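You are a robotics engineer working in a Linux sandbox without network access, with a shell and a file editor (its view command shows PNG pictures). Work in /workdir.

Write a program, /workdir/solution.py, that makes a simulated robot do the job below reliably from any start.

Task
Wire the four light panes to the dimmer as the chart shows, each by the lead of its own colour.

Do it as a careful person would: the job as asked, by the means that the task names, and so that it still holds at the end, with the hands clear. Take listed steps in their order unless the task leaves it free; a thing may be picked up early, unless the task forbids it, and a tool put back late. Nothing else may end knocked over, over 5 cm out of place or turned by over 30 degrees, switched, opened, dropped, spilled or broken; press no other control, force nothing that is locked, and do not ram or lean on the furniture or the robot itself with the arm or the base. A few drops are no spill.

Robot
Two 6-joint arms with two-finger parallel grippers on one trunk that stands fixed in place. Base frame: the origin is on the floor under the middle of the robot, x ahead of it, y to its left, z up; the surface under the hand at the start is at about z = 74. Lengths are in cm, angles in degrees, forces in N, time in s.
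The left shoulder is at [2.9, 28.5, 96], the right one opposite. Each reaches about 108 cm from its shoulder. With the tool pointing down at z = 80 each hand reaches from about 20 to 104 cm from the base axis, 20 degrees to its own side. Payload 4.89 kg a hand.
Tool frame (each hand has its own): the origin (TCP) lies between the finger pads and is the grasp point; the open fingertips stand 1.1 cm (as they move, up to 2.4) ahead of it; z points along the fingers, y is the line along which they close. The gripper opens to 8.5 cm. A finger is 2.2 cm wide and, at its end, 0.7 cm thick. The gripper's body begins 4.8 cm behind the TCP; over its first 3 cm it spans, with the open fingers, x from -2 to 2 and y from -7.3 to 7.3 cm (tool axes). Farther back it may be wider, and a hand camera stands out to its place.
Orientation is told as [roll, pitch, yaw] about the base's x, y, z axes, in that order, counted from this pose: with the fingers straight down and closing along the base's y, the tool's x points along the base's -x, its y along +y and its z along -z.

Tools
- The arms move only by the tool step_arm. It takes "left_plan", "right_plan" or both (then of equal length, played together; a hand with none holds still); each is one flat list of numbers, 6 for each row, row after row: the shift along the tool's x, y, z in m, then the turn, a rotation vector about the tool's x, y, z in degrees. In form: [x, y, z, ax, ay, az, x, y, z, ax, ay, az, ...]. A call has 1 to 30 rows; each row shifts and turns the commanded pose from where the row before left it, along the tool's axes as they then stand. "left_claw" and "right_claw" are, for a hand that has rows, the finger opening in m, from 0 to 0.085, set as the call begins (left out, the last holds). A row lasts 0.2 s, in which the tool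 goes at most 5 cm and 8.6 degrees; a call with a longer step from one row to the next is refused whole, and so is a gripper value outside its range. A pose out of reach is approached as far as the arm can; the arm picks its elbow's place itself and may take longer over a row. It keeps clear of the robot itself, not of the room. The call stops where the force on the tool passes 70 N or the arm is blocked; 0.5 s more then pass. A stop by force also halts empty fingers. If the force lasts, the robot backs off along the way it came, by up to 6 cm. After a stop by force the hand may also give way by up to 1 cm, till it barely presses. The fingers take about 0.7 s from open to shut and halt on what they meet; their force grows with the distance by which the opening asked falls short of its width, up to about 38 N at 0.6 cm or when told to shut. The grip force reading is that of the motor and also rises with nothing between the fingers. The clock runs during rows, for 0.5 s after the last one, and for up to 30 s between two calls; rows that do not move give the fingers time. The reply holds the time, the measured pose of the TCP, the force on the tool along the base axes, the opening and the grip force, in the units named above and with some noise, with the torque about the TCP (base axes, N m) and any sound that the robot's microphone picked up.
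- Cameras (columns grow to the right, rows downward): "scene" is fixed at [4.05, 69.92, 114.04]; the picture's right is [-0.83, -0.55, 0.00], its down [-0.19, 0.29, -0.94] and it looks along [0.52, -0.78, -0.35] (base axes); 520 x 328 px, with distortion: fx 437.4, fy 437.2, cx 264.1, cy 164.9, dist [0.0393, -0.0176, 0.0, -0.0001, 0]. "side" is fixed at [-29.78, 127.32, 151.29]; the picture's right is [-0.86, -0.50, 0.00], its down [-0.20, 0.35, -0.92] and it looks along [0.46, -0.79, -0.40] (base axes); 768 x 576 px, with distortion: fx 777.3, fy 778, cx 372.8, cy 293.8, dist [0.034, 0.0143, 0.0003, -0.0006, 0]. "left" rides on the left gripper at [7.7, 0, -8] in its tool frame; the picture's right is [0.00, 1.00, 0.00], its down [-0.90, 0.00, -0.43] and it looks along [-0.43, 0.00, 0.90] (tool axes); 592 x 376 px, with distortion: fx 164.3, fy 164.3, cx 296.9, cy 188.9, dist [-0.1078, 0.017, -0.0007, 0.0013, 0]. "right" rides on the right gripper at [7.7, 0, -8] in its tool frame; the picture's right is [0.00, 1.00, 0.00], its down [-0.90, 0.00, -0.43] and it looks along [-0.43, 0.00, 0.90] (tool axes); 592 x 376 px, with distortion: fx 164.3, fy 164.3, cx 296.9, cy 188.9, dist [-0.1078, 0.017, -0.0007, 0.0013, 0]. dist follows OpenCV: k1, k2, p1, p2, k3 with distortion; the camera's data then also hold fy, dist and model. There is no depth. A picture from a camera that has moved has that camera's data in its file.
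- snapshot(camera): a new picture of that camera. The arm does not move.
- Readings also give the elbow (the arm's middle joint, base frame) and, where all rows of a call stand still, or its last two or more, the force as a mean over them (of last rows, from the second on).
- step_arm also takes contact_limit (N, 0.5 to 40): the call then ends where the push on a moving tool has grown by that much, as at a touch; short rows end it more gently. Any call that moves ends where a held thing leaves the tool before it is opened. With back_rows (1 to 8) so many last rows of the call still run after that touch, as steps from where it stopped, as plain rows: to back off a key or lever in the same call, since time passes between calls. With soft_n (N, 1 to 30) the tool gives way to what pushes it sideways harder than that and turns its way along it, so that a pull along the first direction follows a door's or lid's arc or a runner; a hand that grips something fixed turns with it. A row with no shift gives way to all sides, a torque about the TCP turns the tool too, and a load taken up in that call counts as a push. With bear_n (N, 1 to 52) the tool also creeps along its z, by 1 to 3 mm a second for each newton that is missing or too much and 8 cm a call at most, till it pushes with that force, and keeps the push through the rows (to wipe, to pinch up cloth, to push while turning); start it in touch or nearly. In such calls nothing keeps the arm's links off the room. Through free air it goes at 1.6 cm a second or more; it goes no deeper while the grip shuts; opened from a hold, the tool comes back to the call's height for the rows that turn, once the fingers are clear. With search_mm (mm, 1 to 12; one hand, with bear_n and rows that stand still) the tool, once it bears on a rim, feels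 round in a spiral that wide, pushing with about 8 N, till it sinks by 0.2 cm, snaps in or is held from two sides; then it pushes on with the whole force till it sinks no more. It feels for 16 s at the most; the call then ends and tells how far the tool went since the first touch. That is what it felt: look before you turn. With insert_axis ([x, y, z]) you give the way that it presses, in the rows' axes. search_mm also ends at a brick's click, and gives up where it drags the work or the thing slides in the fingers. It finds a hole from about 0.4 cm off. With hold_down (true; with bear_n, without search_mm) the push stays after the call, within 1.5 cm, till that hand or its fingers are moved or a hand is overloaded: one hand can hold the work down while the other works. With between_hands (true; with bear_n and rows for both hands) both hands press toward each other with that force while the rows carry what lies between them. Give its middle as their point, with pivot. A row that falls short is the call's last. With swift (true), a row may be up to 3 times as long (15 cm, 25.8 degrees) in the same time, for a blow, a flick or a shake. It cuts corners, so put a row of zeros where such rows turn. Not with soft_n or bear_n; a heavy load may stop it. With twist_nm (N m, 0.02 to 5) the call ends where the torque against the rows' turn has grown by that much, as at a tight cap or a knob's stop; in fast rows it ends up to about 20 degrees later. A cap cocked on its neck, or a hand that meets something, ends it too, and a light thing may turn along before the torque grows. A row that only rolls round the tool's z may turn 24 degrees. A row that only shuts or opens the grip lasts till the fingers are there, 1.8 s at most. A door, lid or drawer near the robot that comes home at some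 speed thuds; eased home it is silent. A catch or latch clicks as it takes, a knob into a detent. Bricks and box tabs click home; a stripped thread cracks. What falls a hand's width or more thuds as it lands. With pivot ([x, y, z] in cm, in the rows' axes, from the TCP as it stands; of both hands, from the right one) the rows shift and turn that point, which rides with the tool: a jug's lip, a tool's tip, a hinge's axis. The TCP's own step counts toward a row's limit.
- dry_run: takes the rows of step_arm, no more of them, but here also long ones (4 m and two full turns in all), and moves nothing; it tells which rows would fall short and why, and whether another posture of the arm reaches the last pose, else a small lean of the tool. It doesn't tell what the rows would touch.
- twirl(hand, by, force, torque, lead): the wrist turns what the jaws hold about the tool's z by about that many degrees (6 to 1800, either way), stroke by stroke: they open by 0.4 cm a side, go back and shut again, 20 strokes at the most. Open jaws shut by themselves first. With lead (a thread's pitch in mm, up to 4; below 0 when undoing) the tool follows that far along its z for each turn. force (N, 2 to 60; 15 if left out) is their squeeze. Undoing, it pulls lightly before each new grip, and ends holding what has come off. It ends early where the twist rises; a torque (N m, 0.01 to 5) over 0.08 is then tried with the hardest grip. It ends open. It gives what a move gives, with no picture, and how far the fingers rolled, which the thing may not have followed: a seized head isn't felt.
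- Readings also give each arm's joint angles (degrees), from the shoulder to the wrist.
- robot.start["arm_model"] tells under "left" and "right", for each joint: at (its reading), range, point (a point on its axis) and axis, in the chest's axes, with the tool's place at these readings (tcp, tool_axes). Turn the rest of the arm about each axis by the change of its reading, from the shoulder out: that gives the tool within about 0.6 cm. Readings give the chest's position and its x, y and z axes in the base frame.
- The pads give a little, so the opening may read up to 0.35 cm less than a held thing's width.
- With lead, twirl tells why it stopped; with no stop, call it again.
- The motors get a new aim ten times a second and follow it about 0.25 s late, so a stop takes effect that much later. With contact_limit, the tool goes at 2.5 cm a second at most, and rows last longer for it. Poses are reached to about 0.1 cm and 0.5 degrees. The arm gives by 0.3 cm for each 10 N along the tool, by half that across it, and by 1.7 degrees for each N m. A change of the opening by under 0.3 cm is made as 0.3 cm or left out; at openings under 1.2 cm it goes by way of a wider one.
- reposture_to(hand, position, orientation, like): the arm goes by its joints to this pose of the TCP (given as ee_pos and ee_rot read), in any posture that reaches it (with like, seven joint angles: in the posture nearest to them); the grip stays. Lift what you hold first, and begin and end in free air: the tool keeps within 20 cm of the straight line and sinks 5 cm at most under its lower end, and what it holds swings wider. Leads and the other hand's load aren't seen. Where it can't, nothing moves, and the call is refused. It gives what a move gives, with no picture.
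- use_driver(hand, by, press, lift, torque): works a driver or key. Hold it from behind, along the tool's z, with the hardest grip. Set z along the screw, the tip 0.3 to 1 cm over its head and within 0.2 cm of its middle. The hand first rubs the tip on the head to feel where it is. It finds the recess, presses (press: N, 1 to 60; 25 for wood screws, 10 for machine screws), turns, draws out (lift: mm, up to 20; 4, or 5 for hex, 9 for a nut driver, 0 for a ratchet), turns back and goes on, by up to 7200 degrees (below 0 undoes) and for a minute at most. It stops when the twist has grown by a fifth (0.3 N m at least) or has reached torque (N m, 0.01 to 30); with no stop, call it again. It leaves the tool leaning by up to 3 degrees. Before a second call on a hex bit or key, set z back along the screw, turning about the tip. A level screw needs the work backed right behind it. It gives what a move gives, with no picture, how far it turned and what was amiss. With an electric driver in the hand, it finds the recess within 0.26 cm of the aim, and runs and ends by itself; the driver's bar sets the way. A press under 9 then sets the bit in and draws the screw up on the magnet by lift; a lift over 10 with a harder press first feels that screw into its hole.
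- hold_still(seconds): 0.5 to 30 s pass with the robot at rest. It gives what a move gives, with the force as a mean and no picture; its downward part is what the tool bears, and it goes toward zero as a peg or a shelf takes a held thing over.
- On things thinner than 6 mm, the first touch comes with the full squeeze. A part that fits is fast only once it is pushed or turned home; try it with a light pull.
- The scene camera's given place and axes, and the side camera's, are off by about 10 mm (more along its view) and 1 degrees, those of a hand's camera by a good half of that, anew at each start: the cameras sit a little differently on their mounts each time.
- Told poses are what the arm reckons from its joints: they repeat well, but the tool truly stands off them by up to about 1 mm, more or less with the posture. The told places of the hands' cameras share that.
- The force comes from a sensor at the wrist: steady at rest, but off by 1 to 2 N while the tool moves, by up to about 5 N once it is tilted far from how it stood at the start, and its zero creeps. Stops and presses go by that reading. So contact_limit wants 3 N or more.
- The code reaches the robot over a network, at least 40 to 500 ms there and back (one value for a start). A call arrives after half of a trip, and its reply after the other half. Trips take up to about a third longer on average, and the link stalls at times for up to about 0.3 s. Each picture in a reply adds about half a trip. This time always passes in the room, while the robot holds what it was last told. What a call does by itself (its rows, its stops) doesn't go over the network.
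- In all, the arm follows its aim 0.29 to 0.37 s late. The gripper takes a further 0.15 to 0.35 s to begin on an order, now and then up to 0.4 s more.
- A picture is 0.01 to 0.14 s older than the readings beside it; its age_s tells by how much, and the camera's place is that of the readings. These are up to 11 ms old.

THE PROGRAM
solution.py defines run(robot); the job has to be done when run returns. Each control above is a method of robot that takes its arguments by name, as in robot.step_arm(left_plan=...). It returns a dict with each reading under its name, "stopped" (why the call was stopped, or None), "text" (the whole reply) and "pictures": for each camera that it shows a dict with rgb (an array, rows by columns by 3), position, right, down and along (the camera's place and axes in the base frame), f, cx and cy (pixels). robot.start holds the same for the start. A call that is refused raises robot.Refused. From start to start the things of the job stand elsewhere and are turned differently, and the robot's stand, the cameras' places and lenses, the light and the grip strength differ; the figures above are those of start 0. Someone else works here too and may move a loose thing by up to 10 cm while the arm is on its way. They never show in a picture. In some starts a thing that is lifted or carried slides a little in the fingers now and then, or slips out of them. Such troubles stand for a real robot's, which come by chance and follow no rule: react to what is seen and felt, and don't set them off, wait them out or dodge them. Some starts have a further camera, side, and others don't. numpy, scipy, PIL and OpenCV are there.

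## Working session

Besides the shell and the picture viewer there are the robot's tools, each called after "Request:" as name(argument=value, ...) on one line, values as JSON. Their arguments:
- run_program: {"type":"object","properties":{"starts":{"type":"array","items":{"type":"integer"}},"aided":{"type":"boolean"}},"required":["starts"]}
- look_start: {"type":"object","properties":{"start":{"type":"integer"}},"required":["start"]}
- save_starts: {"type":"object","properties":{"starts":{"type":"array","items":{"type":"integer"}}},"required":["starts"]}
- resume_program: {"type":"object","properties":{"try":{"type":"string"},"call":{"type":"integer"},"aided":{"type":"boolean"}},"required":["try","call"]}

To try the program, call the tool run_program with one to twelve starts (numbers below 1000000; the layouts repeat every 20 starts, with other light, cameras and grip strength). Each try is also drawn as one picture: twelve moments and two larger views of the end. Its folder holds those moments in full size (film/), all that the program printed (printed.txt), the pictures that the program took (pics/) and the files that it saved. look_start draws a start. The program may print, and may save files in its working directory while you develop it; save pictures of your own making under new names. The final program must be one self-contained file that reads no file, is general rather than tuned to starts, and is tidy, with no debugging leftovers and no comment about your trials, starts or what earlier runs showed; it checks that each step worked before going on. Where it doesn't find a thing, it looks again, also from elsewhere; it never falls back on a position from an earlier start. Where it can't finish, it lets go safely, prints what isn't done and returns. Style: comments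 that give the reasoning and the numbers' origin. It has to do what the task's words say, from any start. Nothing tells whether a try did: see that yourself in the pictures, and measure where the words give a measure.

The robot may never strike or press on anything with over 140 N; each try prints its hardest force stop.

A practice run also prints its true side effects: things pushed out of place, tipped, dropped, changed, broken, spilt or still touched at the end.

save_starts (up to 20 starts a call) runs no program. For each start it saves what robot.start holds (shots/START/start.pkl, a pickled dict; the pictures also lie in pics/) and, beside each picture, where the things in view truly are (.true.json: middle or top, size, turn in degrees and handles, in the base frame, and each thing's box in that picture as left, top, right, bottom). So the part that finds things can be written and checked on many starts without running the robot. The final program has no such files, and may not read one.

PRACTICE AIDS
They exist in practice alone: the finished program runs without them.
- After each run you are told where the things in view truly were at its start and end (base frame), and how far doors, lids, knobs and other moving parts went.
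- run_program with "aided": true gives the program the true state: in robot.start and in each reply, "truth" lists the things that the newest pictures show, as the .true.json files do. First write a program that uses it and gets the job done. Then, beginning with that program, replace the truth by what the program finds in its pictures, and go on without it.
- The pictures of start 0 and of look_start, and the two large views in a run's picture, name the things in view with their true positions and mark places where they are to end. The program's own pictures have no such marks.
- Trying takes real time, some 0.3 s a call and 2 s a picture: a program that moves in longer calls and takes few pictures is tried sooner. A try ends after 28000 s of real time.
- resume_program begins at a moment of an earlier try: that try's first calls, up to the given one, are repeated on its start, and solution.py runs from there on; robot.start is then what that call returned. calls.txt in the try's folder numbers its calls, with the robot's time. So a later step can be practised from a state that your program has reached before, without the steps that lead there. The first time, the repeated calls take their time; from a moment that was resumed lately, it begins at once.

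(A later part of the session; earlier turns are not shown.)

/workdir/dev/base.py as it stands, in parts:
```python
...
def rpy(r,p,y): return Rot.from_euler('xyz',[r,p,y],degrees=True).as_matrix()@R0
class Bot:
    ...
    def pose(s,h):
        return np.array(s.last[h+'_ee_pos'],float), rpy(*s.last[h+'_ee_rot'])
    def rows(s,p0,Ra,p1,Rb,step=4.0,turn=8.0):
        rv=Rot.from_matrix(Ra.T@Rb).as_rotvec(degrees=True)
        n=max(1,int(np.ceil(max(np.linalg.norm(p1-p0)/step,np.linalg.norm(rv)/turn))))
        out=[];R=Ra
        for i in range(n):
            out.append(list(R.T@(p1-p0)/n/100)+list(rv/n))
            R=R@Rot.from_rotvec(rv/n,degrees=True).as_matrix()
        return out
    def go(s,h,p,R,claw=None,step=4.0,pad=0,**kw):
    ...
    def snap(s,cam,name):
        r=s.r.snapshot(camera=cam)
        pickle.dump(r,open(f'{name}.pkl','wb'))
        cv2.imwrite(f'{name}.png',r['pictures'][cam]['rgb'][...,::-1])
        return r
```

Request:
resume_program(try="runs/003_start0", call=22, aided=true)

```text
start 0: the program ran to its end; ended at 90 s after 40 calls; force stops 0; side effects: lp screen b is still touched; lp red lead b is still touched; picture: runs/004_start0/film.png
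truly, at the start (base frame, cm): green lead middle [50.3, -19.3, 74.3]; green plug middle [45.2, -5.6, 74.5], turned -157.0 degrees; green plug middle [50.0, -4.9, 74.5], turned -173.0 degrees; amber lead middle [41.4, 29.2, 74.2]; amber plug middle [34.2, 16.6, 74.5], turned -8.0 degrees; amber plug middle [38.7, 14.9, 74.5], turned -16.0 degrees; red lead middle [43.6, 16.9, 74.2]; red plug middle [41.2, 2.5, 74.5], turned 38.0 degrees; red plug middle [45.4, 4.8, 74.5], turned 40.0 degrees; blue lead middle [44.3, -23.5, 74.3]; blue plug middle [35.6, -11.8, 74.5], turned 27.0 degrees; blue plug middle [40.0, -9.7, 74.5], turned 25.0 degrees; red and blue screen middle [64.3, -23.9, 83.9], turned -85.0 degrees; green and amber screen middle [65.6, 23.7, 83.9], turned -90.0 degrees; dimmer middle [64.1, -0.5, 77.3], turned -91.0 degrees; wiring chart middle [84.9, 5.3, 91.3], turned -87.0 degrees
truly, at the end (base frame, cm): green lead middle [50.3, -19.3, 74.3]; green plug middle [45.2, -5.6, 74.5], turned -157.0 degrees; green plug middle [50.0, -4.9, 74.5], turned -173.0 degrees; amber lead middle [41.4, 29.2, 74.2]; amber plug middle [34.2, 16.6, 74.5], turned -8.0 degrees; amber plug middle [38.7, 14.9, 74.5], turned -16.0 degrees; red lead middle [46.8, 15.9, 75.1]; red plug middle [41.1, 2.4, 74.6], turned -153.0 degrees; red plug middle [59.6, 7.1, 78.3], turned -82.0 degrees; blue lead middle [44.3, -23.5, 74.3]; blue plug middle [35.6, -11.8, 74.5], turned 27.0 degrees; blue plug middle [40.0, -9.7, 74.5], turned 25.0 degrees; dimmer middle [65.0, -0.3, 77.3], turned -96.0 degrees; green and amber screen middle [65.6, 23.7, 83.9], turned -90.0 degrees; red and blue screen middle [64.3, -23.6, 84.0], turned -85.0 degrees; wiring chart middle [84.9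, 5.3, 91.3], turned -87.0 degrees
er_gap: 1.08', 'left_gripper_force: 37.6']
    ['t: 78.2', 'left_ee_pos: [57.99, 7.1, 80.27]', 'left_ee_rot: [2.5, 5.1, -2.8]', 'left_contact_force: [-0.3, -0.1, -0.5]', 'left_mean force: [-0.17, -0.12, -0.41]', 'left_moment: [-0.01, -0.06, -0.02]', 'left_finger_gap: 1.08', 'left_gripper_force: 37.8']
    ['t: 79.7', 'left_ee_pos: [58.21, 7.01, 80.24]', 'left_ee_rot: [2.5, 5.1, -2.8]', 'left_contact_force: [0.8, 0.2, -0.6]', 'left_mean force: [0.7, 0.02, -0.45]', 'left_moment: [-0.05, 0.07, 0.01]', 'left_finger_gap: 1.08', 'left_gripper_force: 37.4']
    ['t: 81.2', 'left_ee_pos: [58.36, 7.05, 80.29]', 'left_ee_rot: [2.5, 5.1, -2.8]', 'left_contact_force: [0.0, -0.9, -0.3]', 'left_mean force: [0.26, -0.8, -0.22]', 'left_moment: [0.11, -0.01, -0.01]', 'left_finger_gap: 1.08', 'left_gripper_force: 38.2']
    ['t: 82.6', 'left_ee_pos: [58.57, 6.99, 80.18]', 'left_ee_rot: [2.3, 5.4, -3.0]', 'left_contact_force: [-1.0, -2.1, -1.2]', 'left_mean force: [-1.8, -1.37, -1.14]', 'left_moment: [-0.03, 0.05, -0.04]', 'left_finger_gap: 1.08', 'left_gripper_force: 37.2']
    ['t: 84.0', 'left_ee_pos: [58.7, 6.99, 80.18]', 'left_ee_rot: [2.4, 5.4, -2.9]', 'left_contact_force: [-3.3, -1.6, -0.6]', 'left_mean force: [-3.27, -1.64, -0.58]', 'left_moment: [-0.01, 0.06, -0.03]', 'left_finger_gap: 1.08', 'left_gripper_force: 37.8']
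    ['t: 85.5', 'left_ee_pos: [58.83, 6.99, 80.17]', 'left_ee_rot: [2.3, 5.6, -3.0]', 'left_contact_force: [-5.5, -1.2, 0.2]', 'left_mean force: [-5.48, -1.65, 0.04]', 'left_moment: [-0.07, 0.09, -0.01]', 'left_finger_gap: 1.08', 'left_gripper_force: 37.4']
    ['t: 87.0', 'left_ee_pos: [59.09, 6.95, 80.17]', 'left_ee_rot: [2.4, 5.4, -2.9]', 'left_contact_force: [-3.8, -1.6, -0.4]', 'left_mean force: [-3.69, -1.62, -0.75]', 'left_moment: [0.01, 0.01, -0.04]', 'left_finger_gap: 1.08', 'left_gripper_force: 38.1']
    ['t: 88.5', 'left_ee_pos: [59.19, 6.98, 80.15]', 'left_ee_rot: [2.4, 5.6, -2.9]', 'left_contact_force: [-8.9, -0.1, 2.9]', 'left_mean force: [-8.76, -0.05, 2.87]', 'left_moment: [0.08, 0.07, -0.04]', 'left_finger_gap: 1.08', 'left_gripper_force: 38.0']
    ['t: 89.9', 'left_ee_pos: [59.39, 7.02, 80.15]', 'left_ee_rot: [2.5, 5.5, -2.9]', 'left_contact_force: [-7.8, 0.2, 2.3]', 'left_mean force: [-7.54, 0.3, 2.25]', 'left_moment: [0.1, 0.09, -0.03]', 'left_finger_gap: 1.08', 'left_gripper_force: 37.9']
   TRUTH [('red plug', [41.1, 2.4, 74.6], -153.0, 90), ('red plug', [59.6, 7.1, 78.3], -82.0, 89), ('dimmer', [65.0, -0.3, 77.3], -96.0, 0)]
```

```bash
cd /workdir/runs/; d=$(ls -d */ | tail -1); echo $d; sed -e "s/left_//g; s/'//g" $d/printed.txt | cut -c1-600 
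```

```text
004_start0/
go right [ 60 -15 104] {} -> [59.99, -14.92, 103.99] [0.2, -0.1, 44.9] F [-0.7, 0.2, 0.0] gap 0.0 30.1 stop None t 34.7 [] 1.7
go right [64 -7 90] {} -> [64.07, -7.03, 89.95] [0.1, -14.8, 90.2] F [0.0, -0.1, -0.5] gap 0.0 30.8 stop None t 36.7 [] 1.7
go right [64 -5 84] {} -> [64.35, -5.56, 86.8] [-2.5, -7.7, 89.8] F [-0.6, -9.1, 53.3] gap 0.0 29.9 stop None t 37.7 [] 1.1
go right [64 -5 81] {contact_limit: 4} -> [64.59, -5.68, 86.47] [-2.7, -6.1, 89.8] F [-0.1, 0.1, -0.7] gap 0.0 30.4 stop stopped in row 3 (right hand): the force on the tool changed by as much as was asked; the commanded pose now lies on the rows line, as far along as the tool got t 38.8 [] 1.0
    [t: 38.8, right_ee_pos: [64.59, -5.68, 86.47], right_ee_rot: [-2.7, -6.1, 89.8], right_contact_force: [-0.1, 0.1, -0.7], right_moment: [0.01, -0.02, -0.01], right_finger_gap: 0.0, right_gripper_force: 30.4, "stopped in row 3 (right hand): the force on the tool changed by as much as was asked; the commanded pose now lies on the rows line, as far along as the tool got"]
    [t: 40.5, right_ee_pos: [64.68, -5.68, 86.16], right_ee_rot: [-3.6, -4.4, 89.5], right_contact_force: [-2.7, -7.6, 24.7], right_mean force: [-2.2, -5.61, 18.39], right_still pressing with: 30, right_moment: [-1.62, -0.22, -0.2], right_finger_gap: 0.0, right_gripper_force: 30.4]
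   TRUTH [(red plug, [41.2, 2.4, 74.6], -157.0, 90), (red plug, [55.1, 6.6, 77.9], -94.0, 90), (dimmer, [64.1, -0.5, 77.3], -91.0, 0)]
go left [56.32  6.59 79.76] {} -> [56.34, 6.64, 79.81] [0.0, 0.0, -0.8] F [0.2, -0.7, -0.4] gap 1.08 37.6 stop None t 42.3 [] 1.5
    [t: 42.3, ee_pos: [56.34, 6.64, 79.81], ee_rot: [0.0, 0.0, -0.8], contact_force: [0.2, -0.7, -0.4], moment: [0.09, 0.01, 0.0], finger_gap: 1.08, gripper_force: 37.6]
go left [58.72  6.54 79.76] {contact_limit: 3} -> [56.79, 6.61, 79.82] [0.0, 0.0, -0.8] F [0.1, -0.1, 0.1] gap 1.08 38.0 stop stopped in row 8 (left hand): the force on the tool changed by as much as was asked; the commanded pose now lies on the rows line, as far along as the tool got t 44.5 [] 1.8
    [t: 44.5, ee_pos: [56.79, 6.61, 79.82], ee_rot: [0.0, 0.0, -0.8], contact_force: [0.1, -0.1, 0.1], moment: [0.01, 0.01, -0.01], finger_gap: 1.08, gripper_force: 38.0, "stopped in row 8 (left hand): the force on the tool changed by as much as was asked; the commanded pose now lies on the rows line, as far along as the tool got"]
    [t: 44.5, right_ee_pos: [64.69, -5.59, 86.08], right_ee_rot: [-3.7, -3.9, 89.5], right_contact_force: [-2.7, -7.2, 27.5], right_still pressing with: 30, right_moment: [-1.95, -0.22, -0.25], right_finger_gap: 0.0, right_gripper_force: 30.5]
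    [t: 53.2, ee_pos: [59.57, 6.97, 80.15], ee_rot: [2.4, 5.1, -3.0], contact_force: [-2.4, -2.5, 2.0], mean force: [-8.0, 0.75, 0.63], moment: [0.04, 0.04, -0.13], finger_gap: 1.08, gripper_force: 37.8, the left tool went since the first touch: [2.72, 0.37, 0.4], stopped in row 5 (left hand): it sank and bears again, or is held from two sides; the commanded pose is now the measured one]
    [t: 53.2, right_ee_pos: [64.69, -5.6, 86.08], right_ee_rot: [-3.7, -4.0, 89.5], right_contact_force: [-3.3, -7.4, 28.3], right_mean force: [-2.77, -7.3, 27.98], right_still pressing with: 30, right_moment: [-1.98, -0.28, -0.24], right_finger_gap: 0.0, right_gripper_force: 30.9]
   TRUTH [(red plug, [41.1, 2.4, 74.6], -153.0, 90), (red plug, [59.8, 7.1, 78.2], -84.0, 89), (dimmer, [65.0, -0.4, 77.3], -96.0, 0)]
    [t: 54.6, ee_pos: [59.57, 6.97, 80.15], ee_rot: [2.4, 5.1, -3.0], contact_force: [-2.5, -2.6, 1.4], mean force: [-2.32, -2.52, 1.47], moment: [0.04, 0.02, -0.14], finger_gap: 1.08, gripper_force: 37.9]
    [t: 54.6, right_ee_pos: [64.69, -5.59, 86.08], right_ee_rot: [-3.7, -3.9, 89.5], right_contact_force: [-3.1, -7.6, 28.1], right_mean force: [-3.07, -7.41, 28.04], right_still pressing with: 30, right_moment: [-1.93, -0.25, -0.23], right_finger_gap: 0.0, right_gripper_force: 30.3]
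    [t: 56.1, ee_pos: [59.56, 6.97, 80.14], ee_rot: [2.4, 4.8, -3.0], contact_force: [5.0, -2.6, -2.0], mean force: [4.94, -2.53, -2.1], moment: [0.04, -0.02, -0.14], finger_gap: 1.08, gripper_force: 38.5]
    [t: 57.5, ee_pos: [59.37, 6.95, 80.15], ee_rot: [2.4, 4.8, -3.0], contact_force: [4.3, -2.0, -2.7], mean force: [4.47, -2.74, -2.84], moment: [-0.01, -0.06, -0.11], finger_gap: 1.08, gripper_force: 38.0]
    [t: 59.0, ee_pos: [59.2, 6.94, 80.14], ee_rot: [2.3, 4.8, -2.9], contact_force: [5.3, -3.0, -2.4], mean force: [4.97, -3.07, -2.58], moment: [0.02, -0.01, -0.1], finger_gap: 1.08, gripper_force: 37.4]
    [t: 60.5, ee_pos: [58.92, 6.97, 80.13], ee_rot: [2.4, 5.0, -2.8], contact_force: [3.5, -2.2, -2.0], mean force: [3.63, -2.23, -2.23], moment: [0.06, 0.08, -0.04], finger_gap: 1.08, gripper_force: 37.6]
    [t: 61.9, ee_pos: [58.62, 6.99, 80.18], ee_rot: [2.3, 5.2, -2.9], contact_force: [-0.6, -2.7, -1.6], mean force: [-0.4, -2.62, -1.67], moment: [-0.02, 0.06, -0.06], finger_gap: 1.08, gripper_force: 37.7]
    [t: 63.4, ee_pos: [58.43, 7.03, 80.25], ee_rot: [2.5, 5.1, -2.8], contact_force: [0.5, -0.1, -0.7], mean force: [0.05, -0.18, -0.85], moment: [0.01, 0.04, 0.0], finger_gap: 1.08, gripper_force: 37.6]
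    [t: 64.9, ee_pos: [58.23, 7.06, 80.28], ee_rot: [2.5, 5.1, -2.8], contact_force: [0.5, 0.1, 0.1], mean force: [0.48, -0.05, -0.01], moment: [0.01, 0.03, 0.01], finger_gap: 1.08, gripper_force: 38.1]
    [t: 66.3, ee_pos: [58.01, 7.08, 80.33], ee_rot: [2.5, 5.1, -2.8], contact_force: [0.2, -0.8, -0.2], mean force: [0.33, -0.79, -0.32], moment: [0.13, 0.02, 0.02], finger_gap: 1.08, gripper_force: 37.6]
    [t: 67.8, ee_pos: [57.85, 7.01, 80.34], ee_rot: [2.5, 5.1, -2.8], contact_force: [0.5, -0.3, -0.5], mean force: [0.28, -0.24, -0.56], moment: [0.04, 0.05, -0.02], finger_gap: 1.08, gripper_force: 38.1]
    [t: 69.3, ee_pos: [57.62, 7.05, 80.35], ee_rot: [2.5, 5.1, -2.8], contact_force: [-0.2, -0.6, -1.2], mean force: [-0.04, -0.61, -1.19], moment: [0.08, -0.06, 0.0], finger_gap: 1.08, gripper_force: 37.7]
    [t: 70.7, ee_pos: [57.43, 7.09, 80.36], ee_rot: [2.5, 5.1, -2.8], contact_force: [0.6, -0.4, -0.4], mean force: [0.4, -0.56, -0.38], moment: [0.06, 0.05, 0.0], finger_gap: 1.08, gripper_force: 38.2]
    [t: 72.2, ee_pos: [57.26, 7.11, 80.38], ee_rot: [2.5, 5.1, -2.8], contact_force: [0.2, -0.2, -0.6], mean force: [0.13, -0.24, -0.39], moment: [0.03, -0.02, 0.0], finger_gap: 1.08, gripper_force: 37.8]
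   TRUTH [(red plug, [41.1, 2.4, 74.6], -154.0, 90), (red plug, [57.4, 7.2, 78.5], -83.0, 89), (dimmer, [64.9, -0.3, 77.3], -95.0, 0)]
    [t: 73.8, ee_pos: [57.42, 7.02, 80.33], ee_rot: [2.5, 5.1, -2.8], contact_force: [0.2, -0.4, 0.1], mean force: [0.37, -0.26, -0.01], moment: [0.06, 0.02, 0.02], finger_gap: 1.08, gripper_force: 38.3]
    [t: 75.3, ee_pos: [57.58, 7.06, 80.28], ee_rot: [2.5, 5.1, -2.8], contact_force: [0.2, -0.2, -0.6], mean force: [0.36, -0.22, -0.55], moment: [0.03, -0.01, -0.01], finger_gap: 1.08, gripper_force: 37.8]
    [t: 76.7, ee_pos: [57.81, 7.08, 80.32], ee_rot: [2.5, 5.1, -2.8], contact_force: [-0.1, -0.2, -0.1], mean force: [0.01, -0.08, -0.03], moment: [0.01, -0.05, -0.02], finger_gap: 1.08, gripper_force: 37.6]
    [t: 78.2, ee_pos: [57.99, 7.1, 80.27], ee_rot: [2.5, 5.1, -2.8], contact_force: [-0.3, -0.1, -0.5], mean force: [-0.17, -0.12, -0.41], moment: [-0.01, -0.06, -0.02], finger_gap: 1.08, gripper_force: 37.8]
    [t: 79.7, ee_pos: [58.21, 7.01, 80.24], ee_rot: [2.5, 5.1, -2.8], contact_force: [0.8, 0.2, -0.6], mean force: [0.7, 0.02, -0.45], moment: [-0.05, 0.07, 0.01], finger_gap: 1.08, gripper_force: 37.4]
    [t: 81.2, ee_pos: [58.36, 7.05, 80.29], ee_rot: [2.5, 5.1, -2.8], contact_force: [0.0, -0.9, -0.3], mean force: [0.26, -0.8, -0.22], moment: [0.11, -0.01, -0.01], finger_gap: 1.08, gripper_force: 38.2]
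    [t: 82.6, ee_pos: [58.57, 6.99, 80.18], ee_rot: [2.3, 5.4, -3.0], contact_force: [-1.0, -2.1, -1.2], mean force: [-1.8, -1.37, -1.14], moment: [-0.03, 0.05, -0.04], finger_gap: 1.08, gripper_force: 37.2]
    [t: 84.0, ee_pos: [58.7, 6.99, 80.18], ee_rot: [2.4, 5.4, -2.9], contact_force: [-3.3, -1.6, -0.6], mean force: [-3.27, -1.64, -0.58], moment: [-0.01, 0.06, -0.03], finger_gap: 1.08, gripper_force: 37.8]
    [t: 85.5, ee_pos: [58.83, 6.99, 80.17], ee_rot: [2.3, 5.6, -3.0], contact_force: [-5.5, -1.2, 0.2], mean force: [-5.48, -1.65, 0.04], moment: [-0.07, 0.09, -0.01], finger_gap: 1.08, gripper_force: 37.4]
    [t: 87.0, ee_pos: [59.09, 6.95, 80.17], ee_rot: [2.4, 5.4, -2.9], contact_force: [-3.8, -1.6, -0.4], mean force: [-3.69, -1.62, -0.75], moment: [0.01, 0.01, -0.04], finger_gap: 1.08, gripper_force: 38.1]
    [t: 88.5, ee_pos: [59.19, 6.98, 80.15], ee_rot: [2.4, 5.6, -2.9], contact_force: [-8.9, -0.1, 2.9], mean force: [-8.76, -0.05, 2.87], moment: [0.08, 0.07, -0.04], finger_gap: 1.08, gripper_force: 38.0]
    [t: 89.9, ee_pos: [59.39, 7.02, 80.15], ee_rot: [2.5, 5.5, -2.9], contact_force: [-7.8, 0.2, 2.3], mean force: [-7.54, 0.3, 2.25], moment: [0.1, 0.09, -0.03], finger_gap: 1.08, gripper_force: 37.9]
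   TRUTH [(red plug, [41.1, 2.4, 74.6], -153.0, 90), (red plug, [59.6, 7.1, 78.3], -82.0, 89), (dimmer, [65.0, -0.3, 77.3], -96.0, 0)]
```

```bash
cd /workdir; cat dev/base.py > solution.py; cat >> solution.py <<'E'
def show(b,h):
    L=b.last
    print('   ',h,L[h+'_ee_pos'],L[h+'_ee_rot'],L.get(h+'_mean force',L[h+'_contact_force']),L[h+'_moment'],[l for l in L['text'].split('\n') if not any(k in l[:30] for k in ['chest','elbow','joint','_ee_','force:','moment','gap','t: '])])
def tr(b):
    r=b.r.snapshot(camera='side')
    print('   TRUTH',[(t['name'],t['centre'],t.get('yaw'),t.get('tilt')) for t in r['truth'] if t['name'] in ('dimmer','red plug')])
def run(robot):
    b=Bot(robot); h='left'
    Rr=rpy(0,0,0)
    b.go('right',[60,-9,104],Rr,claw=0)
    b.go('right',[63,-7,90],Rr)
    b.go('right',[63,-7,81],Rr,step=0.5,contact_limit=4); show(b,'right')
    b.last=robot.step_arm(right_plan=[0]*30,bear_n=35,hold_down=True); show(b,'right')
    b.snap('side','c0'); tr(b)
    dz=1.96
    a=np.radians(-1); n=np.array([np.cos(a),np.sin(a),0]); u=np.array([-n[1],n[0],0])
    s=np.array([64.1,-0.5,78.15])-4.5*n+u*6.92
    R=rpy(0,0,-1)
    b.go(h,s-n*3.4+[0,0,dz],R,step=0.5); show(b,h)
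    b.go(h,s-n*3.1+[0,0,dz],R,step=0.5); show(b,h)
    for k in range(30):
        b.last=robot.step_arm(left_plan=[-0.001,0,0,0,0,0]+[0]*12); show(b,h)
        if abs(b.last['left_contact_force'][0])>25: break
    b.snap(h,'c2'); tr(b); show(b,'right')
    for k in range(20):
        b.last=robot.step_arm(left_plan=[0.001,0,0,0,0,0]+[0]*12); show(b,h)
    tr(b)
E
```

```text
(no output)
```

Request:
resume_program(try="runs/003_start0", call=22, aided=true)

```text
start 0: the program ran to its end; ended at 109 s after 61 calls; force stops 0; side effects: lp dimmer is still touched; lp red lead b is still touched; picture: runs/005_start0/film.png
truly, at the start (base frame, cm): green lead middle [50.3, -19.3, 74.3]; green plug middle [45.2, -5.6, 74.5], turned -157.0 degrees; green plug middle [50.0, -4.9, 74.5], turned -173.0 degrees; amber lead middle [41.4, 29.2, 74.2]; amber plug middle [34.2, 16.6, 74.5], turned -8.0 degrees; amber plug middle [38.7, 14.9, 74.5], turned -16.0 degrees; red lead middle [43.6, 16.9, 74.2]; red plug middle [41.2, 2.5, 74.5], turned 38.0 degrees; red plug middle [45.4, 4.8, 74.5], turned 40.0 degrees; blue lead middle [44.3, -23.5, 74.3]; blue plug middle [35.6, -11.8, 74.5], turned 27.0 degrees; blue plug middle [40.0, -9.7, 74.5], turned 25.0 degrees; red and blue screen middle [64.3, -23.9, 83.9], turned -85.0 degrees; green and amber screen middle [65.6, 23.7, 83.9], turned -90.0 degrees; dimmer middle [64.1, -0.5, 77.3], turned -91.0 degrees; wiring chart middle [84.9, 5.3, 91.3], turned -87.0 degrees
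truly, at the end (base frame, cm): green lead middle [50.3, -19.3, 74.3]; green plug middle [45.2, -5.6, 74.5], turned -157.0 degrees; green plug middle [50.0, -4.9, 74.5], turned -173.0 degrees; amber lead middle [41.4, 29.2, 74.2]; amber plug middle [34.2, 16.6, 74.5], turned -8.0 degrees; amber plug middle [38.7, 14.9, 74.5], turned -16.0 degrees; red lead middle [46.3, 15.7, 75.0]; red plug middle [41.2, 2.4, 74.6], turned -156.0 degrees; red plug middle [58.1, 6.6, 78.1], turned -112.0 degrees; blue lead middle [44.3, -23.5, 74.3]; blue plug middle [35.6, -11.8, 74.5], turned 27.0 degrees; blue plug middle [40.0, -9.7, 74.5], turned 25.0 degrees; dimmer middle [64.4, -0.5, 77.3], turned -92.0 degrees; red and blue screen middle [64.3, -23.9, 83.9], turned -85.0 degrees; green and amber screen middle [65.6, 23.7, 83.9], turned -90.0 degrees; wiring chart middle [84.9, 5.3, 91.3], turned -87.0 degrees
7] ['right_still pressing with: 35']
    left [59.26, 6.64, 80.03] [0.2, 0.6, -1.4] [-9.1, 3.38, 1.2] [0.18, 0.18, -0.08] ['right_still pressing with: 35']
    left [59.25, 6.64, 80.02] [0.3, 0.5, -1.3] [-6.94, 4.59, 0.91] [0.15, 0.15, -0.06] ['right_still pressing with: 35']
    left [59.24, 6.64, 80.02] [0.2, 0.3, -1.3] [-2.68, 3.49, 0.02] [0.16, 0.07, -0.06] ['right_still pressing with: 35']
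    left [59.23, 6.64, 80.01] [0.2, 0.1, -1.3] [1.39, 2.27, -0.95] [0.1, -0.01, -0.07] ['right_still pressing with: 35']
    left [59.23, 6.64, 80.01] [0.2, 0.0, -1.3] [1.62, 2.17, -0.98] [0.12, 0.02, -0.06] ['right_still pressing with: 35']
    left [59.22, 6.64, 80.01] [0.1, -0.1, -1.3] [5.67, 1.2, -2.01] [0.07, -0.06, -0.08] ['right_still pressing with: 35']
    left [59.21, 6.64, 80.0] [0.2, -0.3, -1.2] [7.84, 2.19, -2.37] [0.12, -0.07, -0.05] ['right_still pressing with: 35']
    left [59.13, 6.62, 80.01] [0.1, -0.4, -1.2] [9.41, 1.85, -3.26] [0.02, -0.06, -0.04] ['right_still pressing with: 35']
    left [59.06, 6.63, 79.98] [0.1, -0.4, -1.2] [10.12, 1.72, -3.63] [0.07, -0.06, -0.02] ['right_still pressing with: 35']
    left [59.01, 6.62, 79.98] [0.1, -0.4, -1.2] [10.25, 1.82, -3.73] [0.06, -0.12, -0.01] ['right_still pressing with: 35']
    left [58.92, 6.62, 80.03] [0.1, -0.4, -1.2] [10.2, 1.94, -3.76] [0.07, -0.14, 0.0] ['right_still pressing with: 35']
    left [58.76, 6.6, 80.01] [0.1, -0.4, -1.1] [9.46, 1.42, -3.85] [0.11, -0.19, 0.01] ['right_still pressing with: 35']
    left [58.65, 6.62, 80.03] [0.0, -0.4, -1.2] [9.88, 0.63, -4.18] [-0.04, -0.15, -0.03] ['right_still pressing with: 35']
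    left [58.6, 6.61, 80.02] [0.1, -0.5, -1.1] [10.26, 2.17, -4.37] [0.03, -0.22, 0.04] ['right_still pressing with: 35']
    left [58.44, 6.6, 80.0] [0.0, -0.4, -1.2] [10.52, 0.16, -4.31] [0.01, -0.08, 0.0] ['right_still pressing with: 35']
    left [58.12, 6.61, 80.0] [0.2, -0.2, -1.1] [4.59, 3.28, -2.8] [-0.02, -0.02, 0.09] ['right_still pressing with: 35']
    left [58.05, 6.6, 79.99] [0.1, -0.2, -1.1] [3.01, 2.58, -2.74] [0.04, -0.04, 0.07] ['right_still pressing with: 35']
    left [57.97, 6.6, 80.0] [0.1, -0.2, -1.1] [3.64, 2.37, -2.4] [0.08, 0.04, 0.08] ['right_still pressing with: 35']
    left [57.74, 6.62, 80.01] [0.2, 0.0, -1.1] [-0.05, 2.47, -1.51] [0.19, 0.04, 0.11] ['right_still pressing with: 35', 'heard: pop']
   TRUTH [('red plug', [41.2, 2.4, 74.6], -156.0, 90), ('red plug', [58.1, 6.6, 78.1], -112.0, 92), ('dimmer', [64.4, -0.5, 77.3], -92.0, 0)]
```

```bash
cd /workdir/runs/; d=$(ls -d */ | tail -1); echo $d; sed -e "s/left_//g; s/'//g" $d/printed.txt | cut -c1-300 
```

```text
005_start0/
go right [ 60  -9 104] {} -> [59.98, -8.98, 103.99] [0.3, -0.1, -0.2] F [-0.7, 0.2, -0.1] gap 0.0 30.1 stop None t 34.7 [] 1.4
go right [63 -7 90] {} -> [62.94, -7.01, 90.01] [-0.4, 0.2, 0.3] F [-0.5, -0.3, -0.3] gap 0.0 30.8 stop None t 36.2 [] 0.9
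go right [63 -7 81] {contact_limit: 4} -> [63.0, -7.0, 82.99] [-0.1, -0.2, -0.2] F [0.2, 0.1, 0.8] gap 0.0 27.9 stop stopped in row 17 (right hand): the force on the tool changed by as much as was asked; the commanded pose now lies on the rows line, as far along as the tool got t 40.2 [] 1.9
    right [63.0, -7.0, 82.99] [-0.1, -0.2, -0.2] [0.2, 0.1, 0.8] [0.02, 0.01, 0.0] ["stopped in row 17 (right hand): the force on the tool changed by as much as was asked; the commanded pose now lies on the rows line, as far along as the tool got"]
    right [62.99, -7.0, 82.97] [-0.1, -0.2, -0.2] [-6.64, -3.48, 26.54] [-0.11, 0.35, 0.0] [right_still pressing with: 35]
   TRUTH [(red plug, [41.2, 2.4, 74.6], -157.0, 90), (red plug, [55.1, 6.6, 77.9], -94.0, 90), (dimmer, [64.1, -0.5, 77.3], -91.0, 0)]
go left [56.32  6.56 80.11] {} -> [56.34, 6.54, 80.1] [0.0, 0.0, -0.8] F [-0.2, -0.4, -0.5] gap 1.08 37.6 stop None t 43.7 [] 1.0
    left [56.34, 6.54, 80.1] [0.0, 0.0, -0.8] [-0.2, -0.4, -0.5] [0.04, -0.05, 0.03] [right_still pressing with: 35]
go left [56.62  6.55 80.11] {} -> [56.66, 6.5, 80.05] [0.0, -0.1, -1.3] F [0.0, -0.7, -0.5] gap 1.08 37.9 stop None t 45.4 [] 0.9
    left [56.66, 6.5, 80.05] [0.0, -0.1, -1.3] [0.0, -0.7, -0.5] [0.1, -0.03, -0.01] [right_still pressing with: 35]
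    left [56.78, 6.52, 80.04] [0.0, -0.1, -1.3] [0.18, -0.02, -0.88] [-0.02, 0.01, -0.02] [right_still pressing with: 35]
    left [56.83, 6.48, 80.08] [0.0, -0.1, -1.3] [-0.05, 0.25, -0.7] [0.0, 0.0, -0.02] [right_still pressing with: 35]
    left [56.99, 6.52, 80.15] [0.0, -0.1, -1.3] [-0.19, 0.09, -0.62] [-0.02, -0.06, 0.0] [right_still pressing with: 35]
    left [57.03, 6.51, 80.15] [0.0, -0.1, -1.3] [-2.22, 0.91, 1.19] [0.02, -0.12, 0.01] [right_still pressing with: 35]
    left [57.15, 6.53, 80.13] [0.0, -0.1, -1.3] [-2.61, -0.5, 1.04] [0.03, -0.05, 0.0] [right_still pressing with: 35]
    left [57.21, 6.49, 80.16] [0.0, 0.0, -1.3] [-3.81, 0.0, 1.31] [-0.05, 0.02, -0.01] [right_still pressing with: 35]
    left [57.26, 6.49, 80.16] [0.0, 0.0, -1.3] [-4.85, -0.03, 1.28] [-0.05, 0.04, -0.01] [right_still pressing with: 35]
    left [57.29, 6.51, 80.15] [0.0, 0.1, -1.3] [-5.64, 0.1, 1.28] [-0.03, 0.04, 0.0] [right_still pressing with: 35]
    left [57.55, 6.48, 80.15] [0.0, 0.0, -1.3] [-3.43, -0.12, 0.55] [0.12, -0.07, 0.0] [right_still pressing with: 35]
    left [57.6, 6.49, 80.15] [0.0, 0.0, -1.3] [-5.13, -0.87, 1.01] [0.16, 0.01, 0.0] [right_still pressing with: 35]
    left [57.61, 6.5, 80.15] [0.0, 0.1, -1.3] [-5.89, -0.94, 1.19] [0.13, 0.04, 0.0] [right_still pressing with: 35]
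    left [57.66, 6.49, 80.15] [0.0, 0.2, -1.3] [-8.25, -0.14, 2.43] [0.13, 0.03, 0.02] [right_still pressing with: 35]
    left [57.69, 6.49, 80.15] [0.1, 0.3, -1.3] [-9.15, -0.03, 2.61] [0.17, 0.04, 0.0] [right_still pressing with: 35]
    left [57.73, 6.51, 80.15] [0.0, 0.3, -1.4] [-10.66, -1.28, 2.51] [0.12, 0.09, -0.02] [right_still pressing with: 35]
    left [57.77, 6.5, 80.16] [0.1, 0.4, -1.3] [-12.36, 0.94, 2.76] [0.16, 0.11, 0.04] [right_still pressing with: 35]
    left [57.84, 6.53, 80.18] [0.0, 0.5, -1.3] [-14.57, 0.5, 3.64] [0.03, 0.13, -0.01] [right_still pressing with: 35]
    left [57.87, 6.54, 80.18] [0.0, 0.6, -1.3] [-15.41, 0.57, 3.72] [0.09, 0.14, 0.0] [right_still pressing with: 35]
    left [58.25, 6.49, 80.16] [0.0, 0.3, -1.3] [-9.25, 0.37, 1.72] [0.06, 0.06, 0.0] [right_still pressing with: 35, heard: snap]
    left [58.27, 6.49, 80.16] [0.0, 0.3, -1.3] [-9.45, 0.49, 1.92] [0.07, 0.05, 0.01] [right_still pressing with: 35]
    left [58.27, 6.49, 80.16] [0.0, 0.4, -1.3] [-12.36, -0.66, 2.47] [0.02, 0.13, -0.01] [right_still pressing with: 35]
    left [58.4, 6.54, 80.14] [0.1, 0.6, -1.3] [-13.9, 1.0, 3.08] [0.08, 0.22, 0.0] [right_still pressing with: 35]
    left [58.41, 6.54, 80.14] [0.1, 0.6, -1.3] [-14.14, 1.83, 3.72] [0.09, 0.21, 0.01] [right_still pressing with: 35]
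    left [58.49, 6.54, 80.12] [0.2, 0.7, -1.3] [-15.9, 3.23, 3.63] [0.04, 0.21, 0.03] [right_still pressing with: 35]
    left [58.54, 6.55, 80.09] [0.2, 0.7, -1.3] [-16.53, 3.25, 4.12] [0.11, 0.28, -0.01] [right_still pressing with: 35]
    left [58.56, 6.55, 80.09] [0.2, 0.8, -1.3] [-17.55, 3.05, 4.43] [0.08, 0.28, 0.0] [right_still pressing with: 35]
    left [58.77, 6.6, 80.06] [0.2, 0.8, -1.3] [-16.4, 4.19, 4.09] [0.01, 0.2, -0.02] [right_still pressing with: 35]
    left [58.97, 6.61, 80.07] [0.3, 0.8, -1.3] [-13.46, 4.86, 2.45] [0.03, 0.33, -0.01] [right_still pressing with: 35]
    left [58.98, 6.62, 80.07] [0.2, 0.8, -1.3] [-14.23, 3.77, 2.26] [0.01, 0.35, -0.04] [right_still pressing with: 35]
    left [59.09, 6.64, 80.05] [0.3, 0.9, -1.3] [-15.74, 4.64, 2.56] [0.07, 0.28, -0.05] [right_still pressing with: 35]
    left [59.25, 6.64, 80.04] [0.3, 0.8, -1.4] [-14.89, 4.4, 1.98] [0.18, 0.26, -0.06] [right_still pressing with: 35]
   TRUTH [(red plug, [41.2, 2.4, 74.6], -155.0, 90), (red plug, [59.6, 6.7, 78.1], -112.0, 92), (dimmer, [64.7, -0.5, 77.3], -94.0, 0)]
    right [63.11, -6.87, 82.97] [0.3, -0.3, -0.4] [-3.96, 0.97, 34.61] [-0.01, 0.27, -0.09] [right_still pressing with: 35]
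    left [59.26, 6.64, 80.04] [0.3, 0.8, -1.4] [-12.96, 4.44, 2.07] [0.15, 0.26, -0.07] [right_still pressing with: 35]
    left [59.26, 6.64, 80.03] [0.2, 0.6, -1.4] [-9.1, 3.38, 1.2] [0.18, 0.18, -0.08] [right_still pressing with: 35]
    left [59.25, 6.64, 80.02] [0.3, 0.5, -1.3] [-6.94, 4.59, 0.91] [0.15, 0.15, -0.06] [right_still pressing with: 35]
    left [59.24, 6.64, 80.02] [0.2, 0.3, -1.3] [-2.68, 3.49, 0.02] [0.16, 0.07, -0.06] [right_still pressing with: 35]
    left [59.23, 6.64, 80.01] [0.2, 0.1, -1.3] [1.39, 2.27, -0.95] [0.1, -0.01, -0.07] [right_still pressing with: 35]
    left [59.23, 6.64, 80.01] [0.2, 0.0, -1.3] [1.62, 2.17, -0.98] [0.12, 0.02, -0.06] [right_still pressing with: 35]
    left [59.22, 6.64, 80.01] [0.1, -0.1, -1.3] [5.67, 1.2, -2.01] [0.07, -0.06, -0.08] [right_still pressing with: 35]
    left [59.21, 6.64, 80.0] [0.2, -0.3, -1.2] [7.84, 2.19, -2.37] [0.12, -0.07, -0.05] [right_still pressing with: 35]
    left [59.13, 6.62, 80.01] [0.1, -0.4, -1.2] [9.41, 1.85, -3.26] [0.02, -0.06, -0.04] [right_still pressing with: 35]
    left [59.06, 6.63, 79.98] [0.1, -0.4, -1.2] [10.12, 1.72, -3.63] [0.07, -0.06, -0.02] [right_still pressing with: 35]
    left [59.01, 6.62, 79.98] [0.1, -0.4, -1.2] [10.25, 1.82, -3.73] [0.06, -0.12, -0.01] [right_still pressing with: 35]
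    left [58.92, 6.62, 80.03] [0.1, -0.4, -1.2] [10.2, 1.94, -3.76] [0.07, -0.14, 0.0] [right_still pressing with: 35]
    left [58.76, 6.6, 80.01] [0.1, -0.4, -1.1] [9.46, 1.42, -3.85] [0.11, -0.19, 0.01] [right_still pressing with: 35]
    left [58.65, 6.62, 80.03] [0.0, -0.4, -1.2] [9.88, 0.63, -4.18] [-0.04, -0.15, -0.03] [right_still pressing with: 35]
    left [58.6, 6.61, 80.02] [0.1, -0.5, -1.1] [10.26, 2.17, -4.37] [0.03, -0.22, 0.04] [right_still pressing with: 35]
    left [58.44, 6.6, 80.0] [0.0, -0.4, -1.2] [10.52, 0.16, -4.31] [0.01, -0.08, 0.0] [right_still pressing with: 35]
    left [58.12, 6.61, 80.0] [0.2, -0.2, -1.1] [4.59, 3.28, -2.8] [-0.02, -0.02, 0.09] [right_still pressing with: 35]
    left [58.05, 6.6, 79.99] [0.1, -0.2, -1.1] [3.01, 2.58, -2.74] [0.04, -0.04, 0.07] [right_still pressing with: 35]
    left [57.97, 6.6, 80.0] [0.1, -0.2, -1.1] [3.64, 2.37, -2.4] [0.08, 0.04, 0.08] [right_still pressing with: 35]
    left [57.74, 6.62, 80.01] [0.2, 0.0, -1.1] [-0.05, 2.47, -1.51] [0.19, 0.04, 0.11] [right_still pressing with: 35, heard: pop]
   TRUTH [(red plug, [41.2, 2.4, 74.6], -156.0, 90), (red plug, [58.1, 6.6, 78.1], -112.0, 92), (dimmer, [64.4, -0.5, 77.3], -92.0, 0)]
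```

```bash
cd /workdir; cat dev/base.py > solution.py; cat >> solution.py <<'E'
import json
def both(b,pl,Rl,pr,Rr):
    a=b.rows(*b.pose('left'),np.array(pl,float),Rl); c=b.rows(*b.pose('right'),np.array(pr,float),Rr)
    n=max(len(a),len(c)); a+=[[0]*6]*(n-len(a)); c+=[[0]*6]*(n-len(c))
    b.last=b.r.step_arm(left_plan=[float(v) for r in a for v in r],right_plan=[float(v) for r in c for v in r])
    if b.last['stopped']: print(b.last['stopped'])
def run(robot):
    b=Bot(robot); log=[]; truth={}
    def snap(h,tag):
        r=robot.snapshot(camera=h)
        log.append(dict(tag=tag,hand=h,pic=r['pictures'][h],truth=r['truth'],read={k:v for k,v in b.last.items() if k not in('pictures','truth')}))
        for t in r['truth']: truth[t['name']]=t
    both(b,[47,14,102],rpy(0,0,0),[47,-14,102],rpy(0,0,0))
    both(b,[47,14,98],rpy(0,0,0),[47,-14,98],rpy(0,0,0))
    snap('left','top');snap('right','top')
    both(b,[41,13,91],rpy(0,-40,0),[41,-15,91],rpy(0,-40,0))
    snap('left','dev');snap('right','dev')
    both(b,[46,14,106],rpy(0,-70,0),[40,-32,100],rpy(0,-10,0))
    snap('left','chart')
    c=np.array(truth['dimmer']['centre'])+[-4.5,0,0.9] if 'dimmer' in truth else np.array([55,0,78.2])
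    for h,sg in (('left',1),('right',-1)):
        for pitch,yaw,dist,off in ((-40,0,18,0),(-40,-35*sg,20,0),(-40,35*sg,20,0),(-58,0,20,-8),(-15,0,19,5)):
            R=rpy(0,pitch,yaw)
            ang=np.radians(30+off)
            look=R@np.array([-np.sin(ang),0,np.cos(ang)])
            cam=c-look*dist
            p=cam-R@np.array([7.7,0,-8])
            b.go(h,p,R); snap(h,'cal')
        b.go(h,[40,30*sg,100],rpy(0,-10,0))
    pickle.dump(dict(log=log,start={k:v for k,v in robot.start.items() if k!='pictures'}),open('survey.pkl','wb'))
E
python3 - <<'E'
import sys; sys.path.insert(0,'/workdir/dev')
from base import *
c=np.array([55,0,78.2])
for pitch,yaw,dist,off in ((-40,0,18,0),(-40,-35,20,0),(-58,0,20,-8),(-15,0,19,5)):
    R=rpy(0,pitch,yaw); ang=np.radians(30+off)
    look=R@np.array([-np.sin(ang),0,np.cos(ang)]); cam=c-look*dist
    p=cam-R@np.array([7.7,0,-8]); print(cam.round(1),p.round(1),(p+R@[0,4.6,1.1]).round(1),(p+R@[0,-4.6,1.1]).round(1))
E
```

```text
[38.1  0.  84.4] [49.1  0.  83.2] [49.8  4.6 82.3] [49.8 -4.6 82.3]
[39.6 10.8 85. ] [48.6  4.4 83.9] [51.9  7.8 83. ] [46.6  0.3 83. ]
[35.3  0.  81.7] [46.2  0.  84. ] [47.1  4.6 83.4] [47.1 -4.6 83.4]
[40.4  0.  90.4] [50.   0.  84.7] [50.2  4.6 83.6] [50.2 -4.6 83.6]
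```

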